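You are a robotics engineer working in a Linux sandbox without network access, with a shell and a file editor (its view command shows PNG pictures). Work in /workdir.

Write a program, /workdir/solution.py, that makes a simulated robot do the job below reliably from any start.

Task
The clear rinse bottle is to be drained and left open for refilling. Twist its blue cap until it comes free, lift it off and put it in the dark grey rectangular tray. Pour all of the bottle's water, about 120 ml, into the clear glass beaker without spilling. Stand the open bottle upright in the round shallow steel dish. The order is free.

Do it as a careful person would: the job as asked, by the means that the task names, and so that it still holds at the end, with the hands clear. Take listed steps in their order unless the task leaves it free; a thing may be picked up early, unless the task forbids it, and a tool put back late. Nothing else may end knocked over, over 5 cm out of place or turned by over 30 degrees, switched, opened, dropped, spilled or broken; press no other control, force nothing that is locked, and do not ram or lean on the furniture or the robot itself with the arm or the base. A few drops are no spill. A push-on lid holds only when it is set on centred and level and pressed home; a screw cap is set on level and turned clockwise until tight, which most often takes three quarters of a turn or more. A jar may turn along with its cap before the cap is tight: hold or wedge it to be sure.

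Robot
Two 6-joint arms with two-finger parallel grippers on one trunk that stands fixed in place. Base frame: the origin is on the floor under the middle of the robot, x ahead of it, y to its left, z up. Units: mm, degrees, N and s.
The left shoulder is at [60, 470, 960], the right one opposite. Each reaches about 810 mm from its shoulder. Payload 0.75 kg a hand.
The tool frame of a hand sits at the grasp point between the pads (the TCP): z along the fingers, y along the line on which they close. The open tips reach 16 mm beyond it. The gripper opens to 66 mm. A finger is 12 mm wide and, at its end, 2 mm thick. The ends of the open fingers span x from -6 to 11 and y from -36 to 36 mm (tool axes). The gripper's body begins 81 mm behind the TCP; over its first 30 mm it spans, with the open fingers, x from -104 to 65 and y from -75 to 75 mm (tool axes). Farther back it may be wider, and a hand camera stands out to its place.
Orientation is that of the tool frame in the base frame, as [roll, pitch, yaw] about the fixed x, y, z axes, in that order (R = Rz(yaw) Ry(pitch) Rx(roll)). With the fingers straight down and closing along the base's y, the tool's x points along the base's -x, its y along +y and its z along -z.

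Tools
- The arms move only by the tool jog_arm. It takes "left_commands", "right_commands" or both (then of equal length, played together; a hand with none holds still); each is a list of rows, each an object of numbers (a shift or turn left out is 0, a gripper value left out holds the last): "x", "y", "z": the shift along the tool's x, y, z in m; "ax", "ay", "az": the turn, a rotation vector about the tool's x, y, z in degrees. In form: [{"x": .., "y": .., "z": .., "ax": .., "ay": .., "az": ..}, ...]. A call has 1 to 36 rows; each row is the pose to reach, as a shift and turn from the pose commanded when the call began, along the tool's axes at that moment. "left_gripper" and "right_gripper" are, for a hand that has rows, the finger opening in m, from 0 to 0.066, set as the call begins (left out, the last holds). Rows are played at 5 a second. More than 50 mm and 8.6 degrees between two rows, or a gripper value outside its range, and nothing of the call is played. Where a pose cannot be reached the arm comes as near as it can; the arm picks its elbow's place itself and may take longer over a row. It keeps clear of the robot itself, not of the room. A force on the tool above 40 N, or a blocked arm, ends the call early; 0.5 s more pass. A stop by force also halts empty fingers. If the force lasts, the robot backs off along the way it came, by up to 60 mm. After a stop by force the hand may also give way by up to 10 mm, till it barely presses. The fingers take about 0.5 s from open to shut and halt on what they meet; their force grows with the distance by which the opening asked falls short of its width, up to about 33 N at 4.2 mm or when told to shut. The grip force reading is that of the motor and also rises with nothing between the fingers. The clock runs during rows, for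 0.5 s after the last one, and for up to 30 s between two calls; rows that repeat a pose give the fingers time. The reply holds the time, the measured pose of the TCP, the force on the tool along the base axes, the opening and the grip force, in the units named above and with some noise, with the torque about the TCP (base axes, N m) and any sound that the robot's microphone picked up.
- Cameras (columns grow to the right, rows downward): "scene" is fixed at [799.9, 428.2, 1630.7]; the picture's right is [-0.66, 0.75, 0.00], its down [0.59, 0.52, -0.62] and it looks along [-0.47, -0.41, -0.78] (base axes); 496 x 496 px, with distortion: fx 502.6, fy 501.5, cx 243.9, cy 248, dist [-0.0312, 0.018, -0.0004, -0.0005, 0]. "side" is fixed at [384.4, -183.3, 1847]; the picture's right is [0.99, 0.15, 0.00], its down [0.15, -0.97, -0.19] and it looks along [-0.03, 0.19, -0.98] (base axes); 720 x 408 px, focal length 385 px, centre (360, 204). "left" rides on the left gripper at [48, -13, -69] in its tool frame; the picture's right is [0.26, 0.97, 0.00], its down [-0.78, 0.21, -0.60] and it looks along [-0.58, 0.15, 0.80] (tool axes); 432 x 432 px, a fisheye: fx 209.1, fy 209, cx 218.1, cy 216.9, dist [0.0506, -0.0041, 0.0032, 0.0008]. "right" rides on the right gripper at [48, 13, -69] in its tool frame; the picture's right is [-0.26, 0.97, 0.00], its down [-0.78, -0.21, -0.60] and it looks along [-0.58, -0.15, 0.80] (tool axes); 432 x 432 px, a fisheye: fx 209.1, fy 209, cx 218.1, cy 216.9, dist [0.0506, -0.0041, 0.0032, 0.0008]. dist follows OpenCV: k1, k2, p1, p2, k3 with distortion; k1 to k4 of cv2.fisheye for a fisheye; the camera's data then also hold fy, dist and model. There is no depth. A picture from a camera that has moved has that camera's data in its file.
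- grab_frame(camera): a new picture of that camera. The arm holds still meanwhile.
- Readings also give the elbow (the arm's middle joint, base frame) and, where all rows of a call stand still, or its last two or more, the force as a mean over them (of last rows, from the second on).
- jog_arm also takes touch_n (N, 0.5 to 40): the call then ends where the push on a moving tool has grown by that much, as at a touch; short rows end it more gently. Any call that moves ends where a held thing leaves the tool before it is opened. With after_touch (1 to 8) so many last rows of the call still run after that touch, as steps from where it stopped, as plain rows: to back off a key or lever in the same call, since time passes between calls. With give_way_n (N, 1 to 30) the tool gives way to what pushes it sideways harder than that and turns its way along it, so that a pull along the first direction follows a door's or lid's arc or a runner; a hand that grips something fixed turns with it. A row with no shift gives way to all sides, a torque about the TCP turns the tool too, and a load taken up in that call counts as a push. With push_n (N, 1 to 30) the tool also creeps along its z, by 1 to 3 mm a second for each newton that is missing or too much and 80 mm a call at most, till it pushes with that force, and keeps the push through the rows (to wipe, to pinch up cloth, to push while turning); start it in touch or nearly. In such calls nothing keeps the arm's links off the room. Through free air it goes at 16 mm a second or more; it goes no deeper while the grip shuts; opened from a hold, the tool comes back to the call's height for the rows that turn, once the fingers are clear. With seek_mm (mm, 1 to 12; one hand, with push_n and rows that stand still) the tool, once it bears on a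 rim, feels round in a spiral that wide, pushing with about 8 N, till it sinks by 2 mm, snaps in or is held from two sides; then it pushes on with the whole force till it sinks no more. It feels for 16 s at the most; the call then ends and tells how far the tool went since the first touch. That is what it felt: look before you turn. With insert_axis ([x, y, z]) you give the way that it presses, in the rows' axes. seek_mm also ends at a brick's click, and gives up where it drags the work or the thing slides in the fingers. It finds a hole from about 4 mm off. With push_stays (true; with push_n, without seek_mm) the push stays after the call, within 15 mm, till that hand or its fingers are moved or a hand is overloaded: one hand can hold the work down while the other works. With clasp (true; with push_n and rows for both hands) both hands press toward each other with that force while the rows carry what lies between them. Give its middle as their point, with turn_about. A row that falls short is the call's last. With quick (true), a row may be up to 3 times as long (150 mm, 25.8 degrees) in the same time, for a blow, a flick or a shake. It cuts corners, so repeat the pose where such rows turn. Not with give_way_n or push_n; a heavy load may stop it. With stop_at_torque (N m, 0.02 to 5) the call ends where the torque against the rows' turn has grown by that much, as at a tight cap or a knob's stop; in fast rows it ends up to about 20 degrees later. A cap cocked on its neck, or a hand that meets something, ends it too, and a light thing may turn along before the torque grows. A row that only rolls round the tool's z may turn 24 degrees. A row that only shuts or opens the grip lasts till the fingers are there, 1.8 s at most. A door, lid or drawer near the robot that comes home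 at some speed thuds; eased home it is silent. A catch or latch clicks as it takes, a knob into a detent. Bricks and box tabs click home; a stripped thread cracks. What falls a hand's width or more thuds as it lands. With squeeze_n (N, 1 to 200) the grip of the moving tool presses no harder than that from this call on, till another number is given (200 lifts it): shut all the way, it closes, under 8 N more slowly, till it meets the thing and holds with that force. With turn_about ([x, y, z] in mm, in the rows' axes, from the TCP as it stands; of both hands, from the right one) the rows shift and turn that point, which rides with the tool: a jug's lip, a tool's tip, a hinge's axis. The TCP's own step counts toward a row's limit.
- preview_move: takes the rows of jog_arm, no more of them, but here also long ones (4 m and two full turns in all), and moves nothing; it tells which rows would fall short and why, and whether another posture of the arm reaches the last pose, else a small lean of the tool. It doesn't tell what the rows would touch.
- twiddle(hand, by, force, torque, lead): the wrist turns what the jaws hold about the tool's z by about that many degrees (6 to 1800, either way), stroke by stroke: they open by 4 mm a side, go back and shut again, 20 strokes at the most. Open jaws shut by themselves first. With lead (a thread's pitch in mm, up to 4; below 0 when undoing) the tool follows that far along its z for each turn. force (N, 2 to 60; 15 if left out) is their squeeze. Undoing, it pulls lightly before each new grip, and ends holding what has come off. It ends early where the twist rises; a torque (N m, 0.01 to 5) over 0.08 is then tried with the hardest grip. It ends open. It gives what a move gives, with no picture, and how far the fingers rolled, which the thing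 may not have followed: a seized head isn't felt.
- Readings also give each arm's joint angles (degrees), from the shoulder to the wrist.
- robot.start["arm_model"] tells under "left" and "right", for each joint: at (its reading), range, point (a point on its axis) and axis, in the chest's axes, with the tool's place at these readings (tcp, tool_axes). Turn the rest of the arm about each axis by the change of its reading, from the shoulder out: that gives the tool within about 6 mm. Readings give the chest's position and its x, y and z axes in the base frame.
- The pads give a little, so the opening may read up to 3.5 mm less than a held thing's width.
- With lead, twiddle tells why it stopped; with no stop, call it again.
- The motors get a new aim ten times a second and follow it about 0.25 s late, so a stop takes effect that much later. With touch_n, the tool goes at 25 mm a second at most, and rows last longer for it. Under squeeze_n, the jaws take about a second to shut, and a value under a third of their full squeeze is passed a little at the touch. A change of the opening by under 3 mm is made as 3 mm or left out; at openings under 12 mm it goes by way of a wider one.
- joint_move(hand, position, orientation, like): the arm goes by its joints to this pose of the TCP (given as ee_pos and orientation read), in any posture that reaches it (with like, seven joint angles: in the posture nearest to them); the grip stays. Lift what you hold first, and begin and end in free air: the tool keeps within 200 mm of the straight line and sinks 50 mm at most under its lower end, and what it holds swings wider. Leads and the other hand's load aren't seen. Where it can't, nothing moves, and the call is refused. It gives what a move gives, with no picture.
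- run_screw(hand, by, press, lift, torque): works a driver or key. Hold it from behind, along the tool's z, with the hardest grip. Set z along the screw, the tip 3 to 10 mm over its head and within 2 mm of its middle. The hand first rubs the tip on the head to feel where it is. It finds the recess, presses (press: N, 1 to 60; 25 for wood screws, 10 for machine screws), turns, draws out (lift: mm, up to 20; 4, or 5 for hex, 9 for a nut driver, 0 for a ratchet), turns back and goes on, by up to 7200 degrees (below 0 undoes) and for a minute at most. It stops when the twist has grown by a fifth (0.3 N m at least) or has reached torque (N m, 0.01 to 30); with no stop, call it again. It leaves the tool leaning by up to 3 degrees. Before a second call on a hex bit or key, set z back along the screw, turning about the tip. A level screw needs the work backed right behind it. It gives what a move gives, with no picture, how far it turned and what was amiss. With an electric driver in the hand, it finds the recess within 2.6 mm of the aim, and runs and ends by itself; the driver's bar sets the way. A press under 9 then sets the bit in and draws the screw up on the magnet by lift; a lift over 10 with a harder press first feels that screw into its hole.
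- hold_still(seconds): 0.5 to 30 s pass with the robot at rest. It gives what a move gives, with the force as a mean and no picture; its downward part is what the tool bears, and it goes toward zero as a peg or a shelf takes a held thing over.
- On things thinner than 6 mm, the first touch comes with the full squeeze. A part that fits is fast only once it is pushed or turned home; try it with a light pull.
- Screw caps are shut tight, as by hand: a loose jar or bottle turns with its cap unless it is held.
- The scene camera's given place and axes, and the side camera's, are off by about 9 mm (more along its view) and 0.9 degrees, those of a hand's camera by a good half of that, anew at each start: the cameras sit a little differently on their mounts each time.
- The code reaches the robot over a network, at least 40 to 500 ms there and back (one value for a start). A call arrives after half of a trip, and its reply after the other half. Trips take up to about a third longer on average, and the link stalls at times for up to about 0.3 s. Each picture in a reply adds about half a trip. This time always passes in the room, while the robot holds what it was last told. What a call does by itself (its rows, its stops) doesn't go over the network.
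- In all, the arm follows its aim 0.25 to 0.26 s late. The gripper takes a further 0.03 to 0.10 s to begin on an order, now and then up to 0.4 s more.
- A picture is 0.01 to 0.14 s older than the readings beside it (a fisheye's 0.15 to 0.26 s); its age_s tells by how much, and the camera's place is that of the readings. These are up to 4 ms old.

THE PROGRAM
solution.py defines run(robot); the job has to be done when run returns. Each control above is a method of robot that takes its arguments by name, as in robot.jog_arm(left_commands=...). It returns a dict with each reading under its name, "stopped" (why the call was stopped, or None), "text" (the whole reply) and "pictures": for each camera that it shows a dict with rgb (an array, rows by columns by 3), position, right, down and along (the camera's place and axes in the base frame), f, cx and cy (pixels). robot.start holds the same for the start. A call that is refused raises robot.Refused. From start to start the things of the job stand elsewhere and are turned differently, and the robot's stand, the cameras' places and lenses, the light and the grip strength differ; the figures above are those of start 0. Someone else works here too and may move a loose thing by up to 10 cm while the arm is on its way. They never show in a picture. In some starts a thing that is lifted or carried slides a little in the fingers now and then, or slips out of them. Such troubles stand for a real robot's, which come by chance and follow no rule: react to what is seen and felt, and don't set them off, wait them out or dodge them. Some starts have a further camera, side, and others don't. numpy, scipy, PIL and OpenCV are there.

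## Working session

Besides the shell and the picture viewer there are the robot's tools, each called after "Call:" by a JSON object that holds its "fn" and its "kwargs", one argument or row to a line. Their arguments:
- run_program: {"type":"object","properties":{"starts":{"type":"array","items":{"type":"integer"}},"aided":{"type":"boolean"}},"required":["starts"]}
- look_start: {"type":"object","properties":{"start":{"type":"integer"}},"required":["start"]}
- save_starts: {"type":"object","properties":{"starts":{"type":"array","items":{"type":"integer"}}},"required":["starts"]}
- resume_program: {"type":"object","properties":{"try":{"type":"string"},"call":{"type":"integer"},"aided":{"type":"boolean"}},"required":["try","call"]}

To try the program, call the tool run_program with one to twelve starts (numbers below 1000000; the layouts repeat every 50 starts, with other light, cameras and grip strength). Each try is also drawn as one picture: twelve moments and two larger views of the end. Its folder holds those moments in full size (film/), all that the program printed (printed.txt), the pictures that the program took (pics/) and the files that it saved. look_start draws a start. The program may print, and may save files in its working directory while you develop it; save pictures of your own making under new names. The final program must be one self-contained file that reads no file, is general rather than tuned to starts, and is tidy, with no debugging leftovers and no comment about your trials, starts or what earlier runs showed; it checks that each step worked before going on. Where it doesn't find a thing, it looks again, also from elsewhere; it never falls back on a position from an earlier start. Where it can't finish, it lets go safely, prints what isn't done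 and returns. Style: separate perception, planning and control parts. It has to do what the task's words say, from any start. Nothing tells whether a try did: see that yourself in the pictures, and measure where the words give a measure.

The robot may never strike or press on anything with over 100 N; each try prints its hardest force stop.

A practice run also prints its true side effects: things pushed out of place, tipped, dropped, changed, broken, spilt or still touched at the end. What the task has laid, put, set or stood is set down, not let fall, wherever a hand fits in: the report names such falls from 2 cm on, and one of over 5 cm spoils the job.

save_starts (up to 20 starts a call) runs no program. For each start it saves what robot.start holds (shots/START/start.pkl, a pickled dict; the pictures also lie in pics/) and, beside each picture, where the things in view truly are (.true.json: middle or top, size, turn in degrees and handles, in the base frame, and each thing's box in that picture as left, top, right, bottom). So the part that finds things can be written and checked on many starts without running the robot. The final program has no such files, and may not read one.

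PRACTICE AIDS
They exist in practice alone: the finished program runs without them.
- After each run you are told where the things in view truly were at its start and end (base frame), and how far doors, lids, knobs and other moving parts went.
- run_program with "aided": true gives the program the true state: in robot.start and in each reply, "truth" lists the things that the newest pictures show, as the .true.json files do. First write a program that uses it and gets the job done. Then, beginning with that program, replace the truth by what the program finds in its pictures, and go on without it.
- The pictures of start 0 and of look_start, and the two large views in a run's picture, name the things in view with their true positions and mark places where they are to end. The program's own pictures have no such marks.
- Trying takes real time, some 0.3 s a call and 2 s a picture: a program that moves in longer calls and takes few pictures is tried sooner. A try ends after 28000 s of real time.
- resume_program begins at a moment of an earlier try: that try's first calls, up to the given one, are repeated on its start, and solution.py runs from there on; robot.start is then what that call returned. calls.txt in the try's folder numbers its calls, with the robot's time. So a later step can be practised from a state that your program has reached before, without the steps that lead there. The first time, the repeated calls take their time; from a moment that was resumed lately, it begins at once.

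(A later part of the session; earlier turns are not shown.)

```bash
cd /workdir && ls && wc -l src/* && cat mk.sh && cat src/00_head* src/10_geom*
```

```text
__pycache__
crops.py
dev
ed.py
fing.pkl
fing.py
geo.py
lg.sh
lib.py
mk.sh
mock.py
montage.py
obs.pkl
old
ov.py
pics
runs
shots
show.py
shw.py
solution.py
src
start0
t_ba.py
t_cal.py
t_cap.py
t_dish.py
t_lag.py
t_lag2.py
t_mask.py
t_mouth.py
t_obs.py
t_plan.py
truth.py
view
z.py
z2.py
    9 src/00_head.py
  122 src/10_geom.py
  131 src/20_view.py
  235 src/30_shapes.py
  154 src/35_map.py
  144 src/40_plan.py
  274 src/50_arm.py
   52 src/55_scout.py
  392 src/60_job.py
 1513 total
#!/bin/bash
# mk.sh dev/xN.py  -> experiment;  mk.sh -> dev build;  mk.sh final -> clean build
if [ "$1" = final ]; then cat src/*.py > solution.py
elif [ -n "$1" ]; then cat src/[0-5]*.py "$1" dev/harness.py > solution.py
else cat src/*.py dev/harness.py > solution.py; fi
python3 -m py_compile solution.py && wc -l solution.py
"""Open the rinse bottle, put its cap in the tray, drain it into the beaker, stand it in the dish."""
import cv2
import numpy as np
from scipy.optimize import least_squares
from scipy.spatial.transform import Rotation

UP = np.array([0.0, 0.0, 1.0])
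TABLE_Z = 780.0
SHOULDER, ELBOW, WRIST, HAND_ROLL = np.eye(7)[[1, 3, 5, 6]]


# --------------------------------------------------------------------------- geometry

def unit(v):
    v = np.asarray(v, float)
    return v / np.linalg.norm(v)


def wrap(degrees):
    return (degrees + 180.0) % 360.0 - 180.0


def from_rotvec(degrees):
    return cv2.Rodrigues(np.radians(np.asarray(degrees, float)))[0]


def to_rotvec(R):
    return Rotation.from_matrix(R).as_rotvec(degrees=True)


def turn(axis, degrees):
    return from_rotvec(unit(axis) * degrees)


def angle_between(a, b):
    return np.degrees(np.arccos(np.clip(unit(a) @ unit(b), -1.0, 1.0)))


def swing_onto(a, b):
    """The smallest turn that takes direction a to direction b."""
    axis = np.cross(a, b)
    return turn(axis, angle_between(a, b)) if np.linalg.norm(axis) > 1e-9 else np.eye(3)


def bearing(v):
    return np.degrees(np.arctan2(v[1], v[0]))


def level(heading):
    return np.array([np.cos(np.radians(heading)), np.sin(np.radians(heading)), 0.0])


def at_height(p, z):
    return np.array([p[0], p[1], z], float)


def gap(a, b):
    """Distance as seen from above."""
    return float(np.hypot(a[0] - b[0], a[1] - b[1]))


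def tool_axes(heading, dip, roll=0.0):
    """Fingers along `heading` and `dip` below level; at roll 0 they close level, camera underneath."""
    flat = np.array([[0.0, 0.0, 1.0], [0.0, 1.0, 0.0], [-1.0, 0.0, 0.0]])
    return turn(UP, heading) @ turn([0, 1, 0], dip) @ flat @ turn(UP, roll)


def frame(first, second):
    """Axes of which the first lies along `first` and the second as near to `second` as it can."""
    third = unit(np.cross(first, second))
    return np.c_[unit(first), np.cross(third, unit(first)), third]


class ArmModel:
    """Kinematics of one arm in the base frame; joint angles as the robot reads them."""

    def __init__(self, model, chest):
        self.range = np.array(model["range"], float)
        points = np.array(model["point"] + [model["tcp"]], float) + chest
        axes = np.array(model["axis"], float)
        for i, angle in enumerate(model["at"]):
            if np.linalg.norm(axes[i]) > 0.5:
                back = turn(axes[i], -angle)
                points[i + 1:] = (points[i + 1:] - points[i]) @ back.T + points[i]
                axes[i + 1:] = axes[i + 1:] @ back.T
        self.shoulder = points[1]
        self.upper = points[3] - points[1]
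        self.fore = np.linalg.norm(points[5] - points[3])
        self.hand = np.linalg.norm(points[7] - points[5])
        self.sign = np.sign(axes[:, 2])
        self.crank = angle_between(self.upper, UP)

    def chain(self, q):
        """Joint axes, points on them, TCP and tool axes."""
        y, z = np.array([0.0, 1.0, 0.0]), UP
        R, p = np.eye(3), self.shoulder
        axes, points = np.zeros((7, 3)), np.zeros((7, 3))
        for j, axis, link in ((0, z * self.sign[0], 0 * z), (1, y, self.upper), (3, y, z * self.fore),
                              (4, z * self.sign[4], 0 * z), (5, y, z * self.hand), (6, z * self.sign[6], 0 * z)):
            axes[j], points[j] = R @ axis, p
            R = R @ from_rotvec(axis * q[j])
            p = p + R @ link
        return axes, points, p, R

    def forward(self, q):
        return self.chain(q)[2:]

    def torques(self, q):
        """Gravity torque on each joint (N m): of the arm's own links, and of one kilogram in the hand."""
        axes, points, p, R = self.chain(q)

        def weight(place, last):
            return (np.cross(place - points, -UP * 0.00981) * axes).sum(1) * (np.arange(7) <= last)

        own = weight(points[[1, 3]].mean(0), 1) + weight(points[[3, 5]].mean(0), 3) + 0.9 * weight(p - 125 * R[:, 2], 6)
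        return own, weight(p + R @ [30, 0, -20], 6)

    def inverse(self, p, R):
        """The postures (elbow up, either wrist) that give the pose, joint limits aside."""
        w = p - R[:, 2] * self.hand - self.shoulder
        a, b, dist = np.linalg.norm(self.upper), self.fore, np.linalg.norm(w)
        if not abs(a - b) < dist < a + b:
            return []
        bend = np.degrees(np.arccos((dist ** 2 - a ** 2 - b ** 2) / (2 * a * b)))
        lift = np.degrees(np.arccos((dist ** 2 + a ** 2 - b ** 2) / (2 * a * dist)))
        q1, q3 = angle_between(w, UP) - lift - self.crank, bend + self.crank
        W = (turn(UP, bearing(w)) @ turn([0, 1, 0], q1 + q3)).T @ R
        q4, q5, q6 = bearing(W[:, 2]), angle_between(W[:, 2], UP), bearing([-W[2, 0], W[2, 1]])
        s = self.sign
        return [np.array([s[0] * bearing(w), q1, 0, q3, s[4] * wrap(q4 + half), flip * q5, s[6] * wrap(q6 + half)])
                for flip, half in ((1, 0), (-1, 180))]
```

```bash
cd /workdir && cat src/20_view* src/30_shapes*
```

```text
# --------------------------------------------------------------------------- perception: pictures

FINGER_EDGES = np.array([[[8.1, 1.8, 18.2], [17.6, 22.5, -29.0]],
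                         [[6.7, 0.3, 16.7], [1.8, 0.2, 16.6]],
                         [[-2.3, 0.6, 13.1], [-24.3, 6.6, -47.6]]])
FINGER_OUTLINE = np.array([[-45, 8, -85], [-24.3, 5, -47.6], [-3, -1, 18], [9.5, 0, 20], [19, 22, -27], [22, 40, -40],
                           [20, 90, -70], [-45, 90, -85]], float)


def sample(image, px):
    px = np.asarray(px, np.float32)
    flat = px.reshape(-1, px.shape[-2], 2)
    out = cv2.remap(image, flat[..., 0], flat[..., 1], cv2.INTER_LINEAR, borderMode=cv2.BORDER_CONSTANT)
    return out.reshape(px.shape[:-1] + image.shape[2:])


def normals_of(px):
    """Unit normals of a sampled curve, to the left of its way as seen in the picture."""
    t = np.gradient(px, axis=-2)
    t /= np.maximum(np.linalg.norm(t, axis=-1, keepdims=True), 1e-9)
    return np.stack([t[..., 1], -t[..., 0]], -1)


def response(before, middle, after, kind):
    """How much three values across an edge look like a rise, a fall, any step or a dark line."""
    if kind == "line":
        return 0.75 * np.minimum(before, after) + 0.25 * np.maximum(before, after) - middle
    return {"rise": after - before, "fall": before - after, "step": np.abs(after - before)}[kind]


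def snap(image, px, normal, reach, kind):
    """Shift along each normal to the strongest edge of that kind, and the edge's strength."""
    s = np.arange(-reach - 2.0, reach + 2.01, 0.5)
    v = sample(image, px[:, None] + normal[:, None] * s[:, None])
    wide = 4 if kind == "line" else 2
    s, n = s[4:-4], len(s)
    e = response(v[:, 4 - wide:n - 4 - wide], v[:, 4:-4], v[:, 4 + wide:n - 4 + wide], kind)
    k = np.argmax(e * (1 - 0.3 * (s / reach) ** 2), axis=1).clip(1, len(s) - 2)
    a, b, c = (e[np.arange(len(px)), k + i] for i in (-1, 0, 1))
    return s[k] + 0.5 * np.clip(0.5 * (a - c) / np.minimum(a - 2 * b + c, -1e-6), -1, 1), b


class View:
    """A picture with its camera's lens and pose."""

    def __init__(self, picture):
        self.rgb = picture["rgb"]
        self.origin = np.array(picture["position"], float)
        u, _, vt = np.linalg.svd(np.array([picture["right"], picture["down"], picture["along"]], float).T)
        self.axes = u @ vt
        self.focal = np.array([picture["f"], picture.get("fy", picture["f"])], float)
        self.centre = np.array([picture["cx"], picture["cy"]], float) - 0.5
        self.dist = np.array(picture.get("dist", np.zeros(5)), float)
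        self.fisheye = picture.get("model") == "fisheye"
        colour = cv2.GaussianBlur(self.rgb.astype(np.float32), (0, 0), 0.6)
        self.grey = np.log(colour.mean(2) + 15)
        self.blue = (colour[..., 2] - colour[..., :2].mean(2)) / 100
        self.valid = np.zeros(self.grey.shape, np.float32)
        self.valid[3:-3, 3:-3] = 1
        if self.fisheye:
            rows, cols = np.indices(self.grey.shape)
            self.valid[np.hypot(cols - self.centre[0], rows - self.centre[1]) > 1.15 * self.focal[0]] = 0

    def pixels(self, c):
        """Pixels of points given in the camera's own axes."""
        k = self.dist
        if self.fisheye:
            r = np.maximum(np.hypot(c[..., 0], c[..., 1]), 1e-9)
            t = np.minimum(np.arctan2(r, c[..., 2]), 1.7)
            t2 = t * t
            xy = c[..., :2] * (t * (1 + t2 * (k[0] + t2 * (k[1] + t2 * (k[2] + t2 * k[3])))) / r)[..., None]
        else:
            xy = c[..., :2] / np.maximum(c[..., 2:], 1.0)
            x, y = xy[..., 0], xy[..., 1]
            r2 = np.minimum(x * x + y * y, 2.0)
            g = 1 + r2 * (k[0] + r2 * (k[1] + r2 * k[4]))
            xy = np.stack([x * g + 2 * k[2] * x * y + k[3] * (r2 + 2 * x * x),
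                           y * g + k[2] * (r2 + 2 * y * y) + 2 * k[3] * x * y], -1)
        return xy * self.focal + self.centre

    def project(self, points):
        return self.pixels((np.asarray(points, float) - self.origin) @ self.axes)

    def sees(self, points):
        return sample(self.valid, self.project(np.atleast_2d(points))) > 0.99

    def plan(self, channel, xs, ys, z):
        """A channel of the picture laid out on a level plane, rows along x."""
        grid = np.stack(np.broadcast_arrays(xs[:, None], ys[None, :], float(z)), -1)
        px = self.project(grid)
        return sample(channel, px), sample(self.valid, px) > 0.99

    def hide(self, outline):
        """Leave out what lies behind a closed outline."""
        ring = np.concatenate([np.linspace(a, b, 8) for a, b in zip(outline, np.roll(outline, -1, 0))])
        px = np.round(self.project(ring)).astype(np.int32)
        cv2.fillPoly(self.valid, [px], 0)
        cv2.polylines(self.valid, [px], True, 0, 5)

    def hide_fingers(self, p, R, width):
        for side in (-1, 1):
            self.hide(p + ((FINGER_OUTLINE + [0, width / 2, 0]) * [1, side, 1]) @ R.T)


def fit_mount(view, p, R, width):
    """Pose of a hand camera in its tool frame, from the edges of the fingers in its picture."""
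    origin, axes = R.T @ (view.origin - p), R.T @ view.axes
    points, normals = [], []
    for side in (-1, 1):
        for (a, b), count, sign in zip(FINGER_EDGES, (16, 4, 16), (1, -1, -1)):
            edge = (np.linspace(a, b, count + 2)[1:-1] + [0, width / 2, 0]) * [1, side, 1]
            points.append(edge)
            normals.append(normals_of(view.pixels((edge - origin) @ axes)) * sign * side)
    points, normals = np.concatenate(points), np.concatenate(normals)
    span = np.arange(-16, 16.1, 1.0)
    shifts = np.stack(np.meshgrid(span, span[4:-4], span), -1).reshape(-1, 1, 3)
    px = view.pixels((points - origin - shifts) @ axes)
    score = np.clip(sample(view.grey, px + 2 * normals) - sample(view.grey, px - 2 * normals), -0.5, 0.8).mean(1)

    def drawn(v):
        return view.pixels((points - origin - v[:3]) @ from_rotvec(v[3:]) @ axes)

    v = np.r_[shifts[score.argmax(), 0], 0, 0, 0]
    for reach in (4, 2.5):
        shift, strength = snap(view.grey, drawn(v), normals, reach, "rise")
        found, weight = drawn(v) + normals * shift[:, None], np.clip((strength - 0.15) / 0.3, 0, 1) / 0.3
        v = least_squares(lambda v: np.r_[((drawn(v) - found) * normals).sum(1) * weight, v / [6, 6, 6, .3, .3, .3]],
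                          v, loss="soft_l1").x
    return origin + v[:3], from_rotvec(v[3:]) @ axes, score.max()


# --------------------------------------------------------------------------- perception: things

CELL = 2.0


def arc(radius, z, start=0.0, stop=360.0, step=7.5):
    a = np.radians(np.linspace(start, stop, max(3, int(abs(stop - start) / step))))
    return np.c_[radius * np.cos(a), radius * np.sin(a), np.full(len(a), float(z))]


def cylinder_outline(eye, radius, bottom, top):
    """Silhouette of an upright cylinder."""
    facing, half = bearing(eye), np.degrees(np.arccos(min(1.0, radius / max(np.hypot(*eye[:2]), 1e-6))))
    near, far = (facing - half, facing + half), (facing + half, facing + 360 - half)
    curves = [arc(radius, top, *(far if eye[2] > top else near))]
    if half > 6:
        curves.append(arc(radius, bottom, *(near if eye[2] > bottom else far)))
        curves += [np.linspace(at_height(radius * level(a), bottom), at_height(radius * level(a), top), 8)[1:-1]
                   for a in near]
    return curves


def match(view, channel, kind, xs, ys, z, outlines, strong):
    """For each outline (points and inward normals), the share of it that shows as an edge around each cell."""
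    pad = int(max(np.abs(points).max() for points, _ in outlines) / CELL) + 2
    more = CELL * np.arange(1, pad + 1)
    image, valid = view.plan(channel, *(np.r_[v[0] - more[::-1], v, v[-1] + more] for v in (xs, ys)), z)
    valid = cv2.erode(valid.astype(np.uint8), np.ones((5, 5), np.uint8))
    stride = 2.0 if kind == "line" else 1.3
    maps = {}

    def edges(way):
        if way not in maps:
            dx, dy = stride * level(way)[:2]
            before, after = (cv2.warpAffine(image, np.float32([[1, 0, s * dy], [0, 1, s * dx]]), image.shape[::-1])
                             for s in (1, -1))
            e = np.clip(response(before, image, after, kind) / strong, -1, 1).astype(np.float32)
            e = np.where(valid, cv2.dilate(e, np.ones((2, 2), np.uint8)), np.float32(0.25))
            maps[way] = np.where(valid, e - cv2.blur(np.maximum(e, 0), (15, 15)) * 0.5, e)
        return maps[way]

    scores = np.zeros((len(outlines), len(xs), len(ys)), np.float32)
    for score, (points, normals) in zip(scores, outlines):
        for (i, j), normal in zip(np.round(points[:, :2] / CELL).astype(int) + pad, normals):
            score += edges(15 * round(bearing(normal) / 15) % 360)[i:i + len(xs), j:j + len(ys)] / len(points)
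    return scores


def rings(radius, scales):
    return [(arc(radius * s, 0)[:-1], -arc(1, 0)[:-1]) for s in scales]


class Shape:
    """A thing's look, and the height `z` at which its origin is expected.

    `contrast` is that of a clear edge and `blur` the model's own error in mm. A sighting counts if it is seen from
    at least the slope `steepness`, shows the share `least` of its edges and fits better than `doubt`.
    """

    def __init__(self, name, above_table):
        self.name, self.z = name, TABLE_Z + above_table


class Cap(Shape):
    """Ribbed blue cylinder; its origin is its middle."""
    radius, height = 23.1, 26.0
    contrast, blur = 0.12, 0.5
    steepness, least, doubt = -1.0, 0.65, 0.8

    def edges(self, view, eye):
        return [(c, view.blue, "rise") for c in cylinder_outline(eye, self.radius, -self.height / 2, self.height / 2)]

    def scores(self, view, xs, ys, z):
        blue = np.clip((view.blue - 0.08) / 0.12, 0, 1).astype(np.float32)
        return match(view, cv2.GaussianBlur(blue, (0, 0), 1.0), "rise", xs, ys, z + self.height / 2,
                     rings(self.radius, (0.9, 1.0, 1.1, 1.2)), 0.3).max(0), None


class Beaker(Shape):
    """Glass whose rim shows as a thin dark ring; its origin is the middle of the rim."""
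    radius, contrast, blur = 34.0, 0.06, 0.7
    steepness, least, doubt = 0.5, 0.75, 0.75

    def edges(self, view, eye):
        return [(arc(self.radius, 0), view.grey, "line")]

    def scores(self, view, xs, ys, z):
        return match(view, view.grey, "line", xs, ys, z, rings(self.radius, (0.92, 0.96, 1.0, 1.04, 1.08)),
                     0.08).max(0), None


class Mouth(Beaker):
    """The open bottle's mouth, a smaller ring of the same look."""
    radius, contrast, blur = 17.0, 0.06, 1.5


class Dish(Shape):
    """Steel dish; its origin is the middle of the rim."""
    radius, floor_radius, depth = 72.0, 65.5, 40.0
    contrast, blur = 0.08, 4.0
    steepness, least, doubt = 0.85, 0.7, 0.6

    def edges(self, view, eye):
        floor = arc(self.floor_radius, -self.depth, bearing(eye), bearing(eye) + 360)
        through = floor + (eye - floor) * self.depth / (eye[2] + self.depth)
        floor = floor[np.hypot(through[:, 0], through[:, 1]) < self.radius - 6]
        return [(c, view.grey, kind) for c, kind in ((arc(self.radius, 0), "fall"), (floor, "rise")) if len(c) > 3]

    def scores(self, view, xs, ys, z):
        scales = (0.94, 0.97, 1.0, 1.03, 1.06)
        rim = match(view, view.grey, "fall", xs, ys, z, rings(self.radius, scales), 0.2).max(0)
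        floor = match(view, view.grey, "rise", xs, ys, z - self.depth, rings(self.floor_radius, scales), 0.2).max(0)
        return 0.5 * (rim + cv2.dilate(floor, np.ones((5, 5), np.uint8))), None


class Tray(Shape):
    """Dark rectangular tray; its origin is the middle of the rim."""
    half, height = np.array([107.8, 63.2, 0.0]), 25.0
    contrast, blur = 0.2, 1.5
    steepness, least, doubt = 0.6, 0.45, 0.75

    def sides(self):
        for out in np.array([[1, 0, 0], [0, 1, 0], [-1, 0, 0], [0, -1, 0]]):
            reach = np.cross(UP, out) * (self.half - 12)
            count = int(np.linalg.norm(reach) / 6)
            yield np.linspace(out * self.half - reach, out * self.half + reach, count), out

    def edges(self, view, eye):
        return [(side - UP * self.height * ((eye - side[0]) @ out > 0), view.grey, "fall") for side, out in self.sides()]

    def scores(self, view, xs, ys, z):
        points = np.concatenate([side for side, _ in self.sides()])
        normals = np.concatenate([np.tile(-out, (len(side), 1)) for side, out in self.sides()])
        yaws = np.arange(0, 180, 5.0)
        turns = [turn(UP, yaw) for yaw in yaws]
        soft = cv2.GaussianBlur(view.grey, (0, 0), 2.5)
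        scores = match(view, soft, "fall", xs, ys, z, [(points @ R.T, normals @ R.T) for R in turns], 0.15)
        return scores.max(0), yaws[scores.argmax(0)]


class Sighting:
    """A shape fitted to the edges in one view: place, axes, spread of the place, and how well it fits."""

    def __init__(self, shape, view, place, axes, reaches=(9, 6, 3, 2), lean=2.5):
        self.shape, self.view = shape, view
        x = np.r_[place, 0, 0, 0]
        for reach in reaches:
            points, found, normals, weight, shown = self.trace(x[:3], from_rotvec(x[3:]) @ axes, reach)

            def misfit(x):
                drawn = view.project(x[:3] + points @ (from_rotvec(x[3:]) @ axes).T)
                return np.r_[((drawn - found) * normals).sum(1) * weight / max(0.5, 0.2 * reach),
                             x[3:] / [lean, lean, 10], (x[:3] - place) / 25]

            fit = least_squares(misfit, x, loss="cauchy", max_nfev=12)
            x = fit.x
        self.local, self.axes = (x[:3] - view.origin) @ view.axes, from_rotvec(x[3:]) @ axes
        self.spread = np.linalg.inv(fit.jac.T @ fit.jac + 1e-4 * np.eye(6))[:3, :3]
        self.shown = shown.mean()
        self.quality = ((np.abs(fit.fun[:len(points)]) < 1.6) * weight).sum() / max(shown.sum(), 1)

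    @property
    def place(self):
        return self.view.origin + self.view.axes @ self.local

    def trace(self, place, axes, reach):
        view, parts = self.view, []
        for points, channel, kind in self.shape.edges(view, (view.origin - place) @ axes):
            px = view.project(place + points @ axes.T)
            normals = normals_of(px)
            normals *= np.sign(((view.project(place) - px) * normals).sum(1).sum())
            shift, strength = snap(channel, px, normals, reach, kind)
            found = px + normals * shift[:, None]
            shown = (sample(view.valid, px) > 0.99) & (sample(view.valid, found) > 0.99)
            parts.append((points, found, normals, np.clip(2 * strength / self.shape.contrast - 1, 0, 1) * shown, shown))
        return (np.concatenate(column) for column in zip(*parts))


def search(shape, view, low, high, count=3):
    """The best fits of a shape whose origin lies at its height between the corners `low` and `high`."""
    xs, ys = (np.arange(a, b, CELL) for a, b in zip(low[:2], high[:2]))
    score, yaws = shape.scores(view, xs, ys, shape.z)
    sightings = []
    for _ in range(count):
        i, j = np.unravel_index(score.argmax(), score.shape)
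        if score[i, j] < 0.3:
            break
        axes = turn(UP, 0 if yaws is None else yaws[i, j])
        sightings.append(Sighting(shape, view, np.array([xs[i], ys[j], shape.z]), axes, (5, 3, 2)))
        score[np.hypot(xs[:, None] - xs[i], ys - ys[j]) < 30] = 0
    return sightings


def track_cap(view, place, axis=UP):
    """The cap, fitted from a guess that may be a centimetre or two off."""
    return Sighting(CAP, view, place, swing_onto(UP, axis), (16, 10, 6, 3, 2))


def find_held_cap(view, place, axis):
    """The cap on the held bottle, as seen from above."""
    found = search(Cap("held cap", place[2] - TABLE_Z), view, place - 60, place + 60, 1)
    return max([track_cap(view, guess, axis) for guess in [place] + [sighting.place for sighting in found]],
               key=lambda sighting: sighting.quality * sighting.shown)


def find_mouth(view, place, axis):
    """The mouth of the held bottle, which may have slid by some centimetres from `place`."""
    axes, span = swing_onto(UP, axis), np.arange(-30, 30.1, 1.5)
    shifts = np.stack(np.meshgrid(span, span, [0.0]), -1).reshape(-1, 3)
    values = (sample(view.grey, view.project(place + (shifts[:, None] + arc(MOUTH.radius + more, 0)) @ axes.T))
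              for more in (-3, 0, 3))
    score = np.clip(response(*values, "line") / 0.12, -1, 1).mean(1)
    sightings = []
    for _ in range(3):
        shift = shifts[score.argmax()]
        sightings.append(Sighting(MOUTH, view, place + axes @ shift, axes, (4, 3, 2), lean=5.0))
        score[np.linalg.norm(shifts - shift, axis=1) < 5] = -1
    return max(sightings, key=lambda sighting: sighting.quality * sighting.shown)


def stream_shows(view, lip, across):
    """Whether a thin bright line hangs under the lip."""
    drop = np.arange(8.0, 40.0, 2.0)[:, None, None]
    aside = np.arange(-10, 10.1, 0.5)[:, None] + np.linspace(-0.3, 0.3, 7) * (drop - drop.mean())
    before, middle, after = (sample(view.grey, view.project(lip - UP * drop[..., None] + across * (aside + s)[..., None]))
                             for s in (-3, 0, 3))
    return np.median(middle - np.maximum(before, after), axis=0).max() > 0.022


BOTTLE_HEIGHT, DISH_FLOOR, TRAY_FLOOR = 136.0, 14.0, 4.0
BEAKER, DISH, TRAY = Beaker("beaker", 95), Dish("dish", 42), Tray("tray", 24)
CAP, LOOSE_CAP = Cap("capped bottle", 129.5), Cap("loose cap", 15)
MOUTH, MOUTH_IN_DISH = Mouth("open bottle", BOTTLE_HEIGHT), Mouth("bottle in the dish", BOTTLE_HEIGHT + DISH_FLOOR)
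```

```bash
cd /workdir && cat src/35_map* src/40_plan*
```

```text
# --------------------------------------------------------------------------- perception: the map

class Eye:
    """A hand camera on an arm whose joints read off by unknown amounts.

    `errors` holds the seven joint offsets, then a small turn and shift of the camera on its mount.
    """
    SPREAD = np.array([1.2, 1.2, 0.01, 1.2, 3.0, 3.0, 3.0, 0.5, 0.5, 0.5, 1.0, 1.0, 1.0])

    def __init__(self, model):
        self.model = model
        self.errors = np.zeros(13)
        self.mount = None

    def pose(self, reading):
        """Place and axes of the camera at these joint readings."""
        p, R = self.model.forward(reading + self.errors[:7])
        return p + R @ (self.mount[0] + self.errors[10:]), R @ from_rotvec(self.errors[7:10]) @ self.mount[1]

    def slopes(self, reading, point):
        """How a point that rides with the camera moves with each error."""
        axes, pivots, _, R = self.model.chain(reading + self.errors[:7])
        origin = self.pose(reading)[0]
        return np.c_[np.radians(np.cross(axes, point - pivots)).T, np.radians(np.cross(R.T, point - origin)).T, R]


class Map:
    """Places of the things on the table and the errors of both arms, adjusted together to all sightings."""

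    def __init__(self, eyes):
        self.eyes = list(eyes)
        self.places = []
        self.heights = []  # what is known of each place's height: its value and its spread
        self.current, self.axes = {}, {}
        self.records = []
        self.spread = np.diag(np.tile(Eye.SPREAD, len(self.eyes)) ** 2)

    def __contains__(self, shape):
        return shape in self.current

    def __getitem__(self, shape):
        return self.places[self.current[shape]].copy()

    def forget(self, shape):
        self.current.pop(shape, None)

    def expect(self, shape, place):
        """Give a thing a new place, of which there is no sighting yet."""
        self.current[shape] = len(self.places)
        self.places.append(place)
        self.heights.append((shape.z, 1.0))
        self.adjust()

    def record(self, sighting, index):
        view, local = sighting.view, sighting.local
        spread = view.axes.T @ sighting.spread @ view.axes + np.outer(local, local) * 0.012 ** 2
        return view.eye, view.reading, index, local, spread + np.eye(3) * (sighting.shape.blur ** 2 + 0.5)

    def linearise(self, record):
        """Miss, slopes over all unknowns and spread of one record, in the base frame."""
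        eye, reading, index, local, spread = record
        origin, axes = eye.pose(reading)
        seen = origin + axes @ local
        slopes = np.zeros((3, 13 * len(self.eyes) + 3 * len(self.places)))
        k = 13 * self.eyes.index(eye)
        slopes[:, k:k + 13] = eye.slopes(reading, seen)
        if index is None:
            return seen, slopes, axes @ spread @ axes.T
        k = 13 * len(self.eyes) + 3 * index
        slopes[:, k:k + 3] = -np.eye(3)
        return seen - self.places[index], slopes, axes @ spread @ axes.T

    def surprise(self, sighting):
        """How far, in standard deviations, a sighting lies from the thing's height and from its known place."""
        seen, slopes, spread = self.linearise(self.record(sighting, None))
        high = abs(seen[2] - sighting.shape.z) / np.sqrt((slopes @ self.spread @ slopes.T + spread)[2, 2] + 4)
        if sighting.shape not in self:
            return high, np.inf
        miss, slopes, spread = self.linearise(self.record(sighting, self.current[sighting.shape]))
        return high, np.sqrt(miss @ np.linalg.solve(slopes @ self.spread @ slopes.T + spread + np.eye(3), miss))

    def add(self, sighting):
        """Take a sighting in; a thing that is not where it was gets a new place."""
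        shape = sighting.shape
        if self.surprise(sighting)[1] > 4.5:
            self.expect(shape, self.linearise(self.record(sighting, None))[0])
        self.axes[shape] = sighting.axes
        self.take_in(sighting, self.current[shape])

    def tie(self, sighting, eye, reading, place, blur):
        """Link the arms by a thing that one of them sees and the other holds at `place`."""
        origin, axes = eye.pose(reading)
        self.records.append((eye, reading, len(self.places), (place - origin) @ axes, np.eye(3) * blur ** 2))
        self.places.append(place)
        self.heights.append((place[2], 1e3))
        self.take_in(sighting, len(self.places) - 1)

    def take_in(self, sighting, index):
        self.records.append(self.record(sighting, index))
        self.adjust()
        view = sighting.view
        view.origin, view.axes = view.eye.pose(view.reading)

    def adjust(self):
        split = 13 * len(self.eyes)
        prior = np.concatenate([Eye.SPREAD] * len(self.eyes) + [[1e3, 1e3, spread] for _, spread in self.heights]) ** -2.0
        for sweep in range(4):
            off = np.concatenate([eye.errors for eye in self.eyes] +
                                 [UP * (p[2] - z) for p, (z, _) in zip(self.places, self.heights)])
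            normal, pull = np.diag(prior), prior * off
            for record in self.records:
                miss, slopes, spread = self.linearise(record)
                weight = np.linalg.inv(spread)
                if sweep:
                    weight /= 1 + miss @ weight @ miss / 9
                normal += slopes.T @ weight @ slopes
                pull += slopes.T @ weight @ miss
            self.spread = np.linalg.inv(normal)
            step = -self.spread @ pull
            for eye, change in zip(self.eyes, step[:split].reshape(-1, 13)):
                eye.errors += change
            self.places = [p + change for p, change in zip(self.places, step[split:].reshape(-1, 3))]

    def spot(self, view, shape):
        """The sighting of a thing in a view, if there is a trustworthy one."""
        if shape in self:
            low, high = self[shape][:2] - 125, self[shape][:2] + 125
        else:
            low, high = np.maximum([190, -640], view.origin[:2] - 360), np.minimum([740, 640], view.origin[:2] + 360)
        found = search(shape, view, low, high)
        if shape is CAP and shape in self:
            found.append(track_cap(view, self[shape]))
        best, best_rank = None, shape.doubt
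        for sighting in found:
            way = view.origin - sighting.place
            high_by, off_by = self.surprise(sighting)
            is_bottle = shape is BEAKER and any(gap(sighting.place, self[top]) < 55 for top in (CAP, MOUTH) if top in self)
            plausible = np.linalg.norm(way) < 480 and unit(way)[2] > shape.steepness and high_by < 3.5
            rank = sighting.quality + 0.15 * (off_by < 4.5)
            if plausible and not is_bottle and sighting.shown > shape.least and rank > best_rank:
                best, best_rank = sighting, rank
        return best

    def observe(self, view, *shapes):
        """Take in what a view shows of these things; returns the sightings by thing."""
        seen = {}
        for shape in shapes:
            sighting = self.spot(view, shape)
            if sighting:
                self.add(sighting)
                seen[shape] = sighting
        return seen


# --------------------------------------------------------------------------- planning

BOTTLE_PROFILE = np.array([[0.0, 35.0], [88.0, 35.0], [116.0, 20.0], [136.0, 20.0]])  # height, radius
LIP_RADIUS, CAP_BELOW_MOUTH = 18.0, 6.5
GRIP_HEIGHT, GRIP_DEPTH, GRIP_DIP = 82.0, 22.0, 12.0  # the bottle fits only deep between the flaring fingers
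CARRY_Z = BEAKER.z + 25
TWIST_PLACE = np.array([355.0, -130.0, CARRY_Z])
WAIT_PLACE = np.array([440.0, 170.0, CARRY_Z + 20])
POUR_REACH = 690.0  # farther out, the shoulder is too weak to raise the full bottle
BEAKER_LEEWAY = 42.0
PLATFORM_FRONT, PLATFORM_Z = 200.0, 833.0
ROLLS = np.arange(50.0, 136.0, 5.0)
HAND_CORNERS = np.array([[x, y, z] for x, half, z in (
    (4, 38, 16), (4, 48, -17), (-24, 52, -50), (20, 60, -50), (0, 75, -81), (20, 75, -111), (-102, 21, -96),
    (-111, 21, -117), (52, 24, -66), (65, 24, -80), (40, 40, -150), (45, 45, -200)) for y in (-half, 0, half)], float)


class Hold:
    """How the bottle sits in the hand: the middle of its mouth and its axis, in tool axes."""
    DEEPER_PER_WIDTH = 3.7

    def __init__(self, tool, mouth, width):
        p, R = tool
        self.mouth, self.axis = (mouth - p) @ R, UP @ R
        self.width, self.slid = width, 0.0

    def feel(self, width):
        """A bottle that slides goes deeper between the flaring fingers, and they shut a little."""
        if self.width - width > 0.5:
            deeper = self.DEEPER_PER_WIDTH * (self.width - width)
            self.mouth, self.width, self.slid = self.mouth - UP * deeper, width, self.slid + deeper

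    def refit(self, tool, mouth):
        """Take the mouth to be where it was seen; a bottle that has slid has also swung about its middle."""
        p, R = tool
        mouth = (mouth - p) @ R
        if self.slid:
            self.axis = unit(self.axis + UP * (mouth - self.mouth)[2] / (BOTTLE_HEIGHT / 2))
        self.mouth = mouth

    def placed(self, tool, below_mouth=0.0):
        """A point on the bottle's axis, and the axis."""
        p, R = tool
        return p + R @ (self.mouth - below_mouth * self.axis), R @ self.axis

    def surface(self):
        heights = np.arange(0, BOTTLE_HEIGHT + 1, 8.0)
        skin = np.concatenate([arc(np.interp(h, *BOTTLE_PROFILE.T), h - BOTTLE_HEIGHT, step=20) for h in heights])
        return self.mouth + skin @ swing_onto(UP, self.axis).T

    def lowest(self, tool):
        p, R = tool
        return (p + self.surface() @ R.T)[:, 2].min()

    def upright(self, foot, heading):
        """Tool pose that stands the bottle on `foot`."""
        R = tool_axes(heading, GRIP_DIP)
        R = swing_onto(R @ self.axis, UP) @ R
        return foot + UP * BOTTLE_HEIGHT - R @ self.mouth, R


def viewpoint(arm, target, distance, dip, veer):
    """Tool pose whose camera has the target in the clear part of its picture."""
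    R = tool_axes(arm.heading_to(target) + veer, dip)
    return target - R @ (distance * turn([0, 1, 0], -10) @ UP + [48, 0, -69]), R


def side_pose(place, heading, back, z):
    """Tool pose with the TCP `back` before a place and at height z, fingers almost level."""
    return at_height(place - level(heading) * back, z), tool_axes(heading, GRIP_DIP)


def grasp_pose(foot, heading):
    dip = np.radians(GRIP_DIP)
    return side_pose(foot, heading, -GRIP_DEPTH * np.cos(dip), foot[2] + GRIP_HEIGHT - GRIP_DEPTH * np.sin(dip))


def twisting_pose(holder, cap, axis, height):
    """Tool pose on the cap's axis, with the hand's bulk turned away from the arm that holds the bottle."""
    R = swing_onto(UP, axis) @ tool_axes(holder.heading_to(cap) + 180, 90)
    return cap + axis * height - 2 * R[:, 0], R


def best_heading(arm, place, obstacles):
    """Heading for a hand round the bottle at `place`: clear of the obstacles (rim, radius) and easy for the arm."""
    def cost(veer):
        p, R = grasp_pose(at_height(place, TABLE_Z), arm.heading_to(place) + veer)
        if arm.solve(p, R) is None:
            return np.inf
        points = p + HAND_CORNERS @ R.T
        room = np.maximum(points[:, 0] - PLATFORM_FRONT, points[:, 2] - PLATFORM_Z).min()
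        for rim, radius in obstacles:
            room = min(room, np.maximum(np.hypot(*(points - rim)[:, :2].T) - radius, points[:, 2] - rim[2]).min())
        cramped = 215 - gap(p - R[:, 2] * arm.model.hand, arm.model.shoulder)
        return 0.2 * abs(veer) + 3 * max(0, 16 - room) + 0.3 * max(0, cramped)

    return arm.heading_to(place) + min(range(-50, 51, 5), key=cost)


def pouring_postures(arm, hold, beaker):
    """A posture high over the beaker and one for each of ROLLS.

    The bottle rolls about the line from the wrist to its lip, so the wrist joints alone do the pouring and the
    lip stays put. Before the water comes, the shoulder holds the bottle's body clear of the rim.
    """
    lip = beaker - 14 * level(arm.heading_to(beaker) - 70) + UP * 26
    lever = UP * arm.model.hand + hold.mouth + LIP_RADIUS * unit(np.cross(UP, hold.axis))
    ahead = tool_axes(arm.heading_to(lip), 5)[:, 2]
    wrist, unrolled = lip - ahead * np.linalg.norm(lever), frame(ahead, UP) @ frame(lever, hold.axis).T
    body = np.vstack([hold.surface(), HAND_CORNERS])
    postures, q, lift = [], None, 0.0
    for roll in ROLLS[::-1]:
        R = turn(ahead, roll) @ unrolled
        p = wrist + R[:, 2] * arm.model.hand
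        q = arm.posture(p, R, q)
        points = p + body @ R.T
        beside = np.maximum(np.hypot(*(points - beaker)[:, :2].T) - BEAKER.radius - 8, 0)
        per_degree = np.radians(np.hypot(*(points - arm.model.shoulder)[:, :2].T))
        floor = np.maximum(beaker[2] + 12 - 2 * beside, TABLE_Z + 60)
        lift = max(lift, ((floor - points[:, 2]) / per_degree).max())
        postures.insert(0, q - SHOULDER * lift)
    return q - SHOULDER * ((CARRY_Z - points[:, 2]) / per_degree).max(), postures


def pouring_place(arm, beaker):
    """Where a beaker that stands too far from the pouring arm should go: if that will do, only as far as it may stay."""
    excess = gap(beaker, arm.model.shoulder) - POUR_REACH
    shift = excess + 15 if excess > BEAKER_LEEWAY - 8 else min(excess + 15, BEAKER_LEEWAY - 5)
    return beaker - shift * level(arm.heading_to(beaker))


def overhead_axes(arm, *places):
    """Tool axes, as steep as can be, with which the arm reaches these places and the air above them."""
    for dip in range(90, 54, -5):
        R = tool_axes(arm.heading_to(places[0]), dip)
        if all(arm.solve(p + UP * up, R, least_bend=35.0) is not None for p in places for up in (-20, 90)):
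            return R
    return None


def lies_in_tray(cap, tray, axes):
    return bool(np.all(np.abs((cap - tray) @ axes)[:2] < TRAY.half[:2] - CAP.radius + 4))
```

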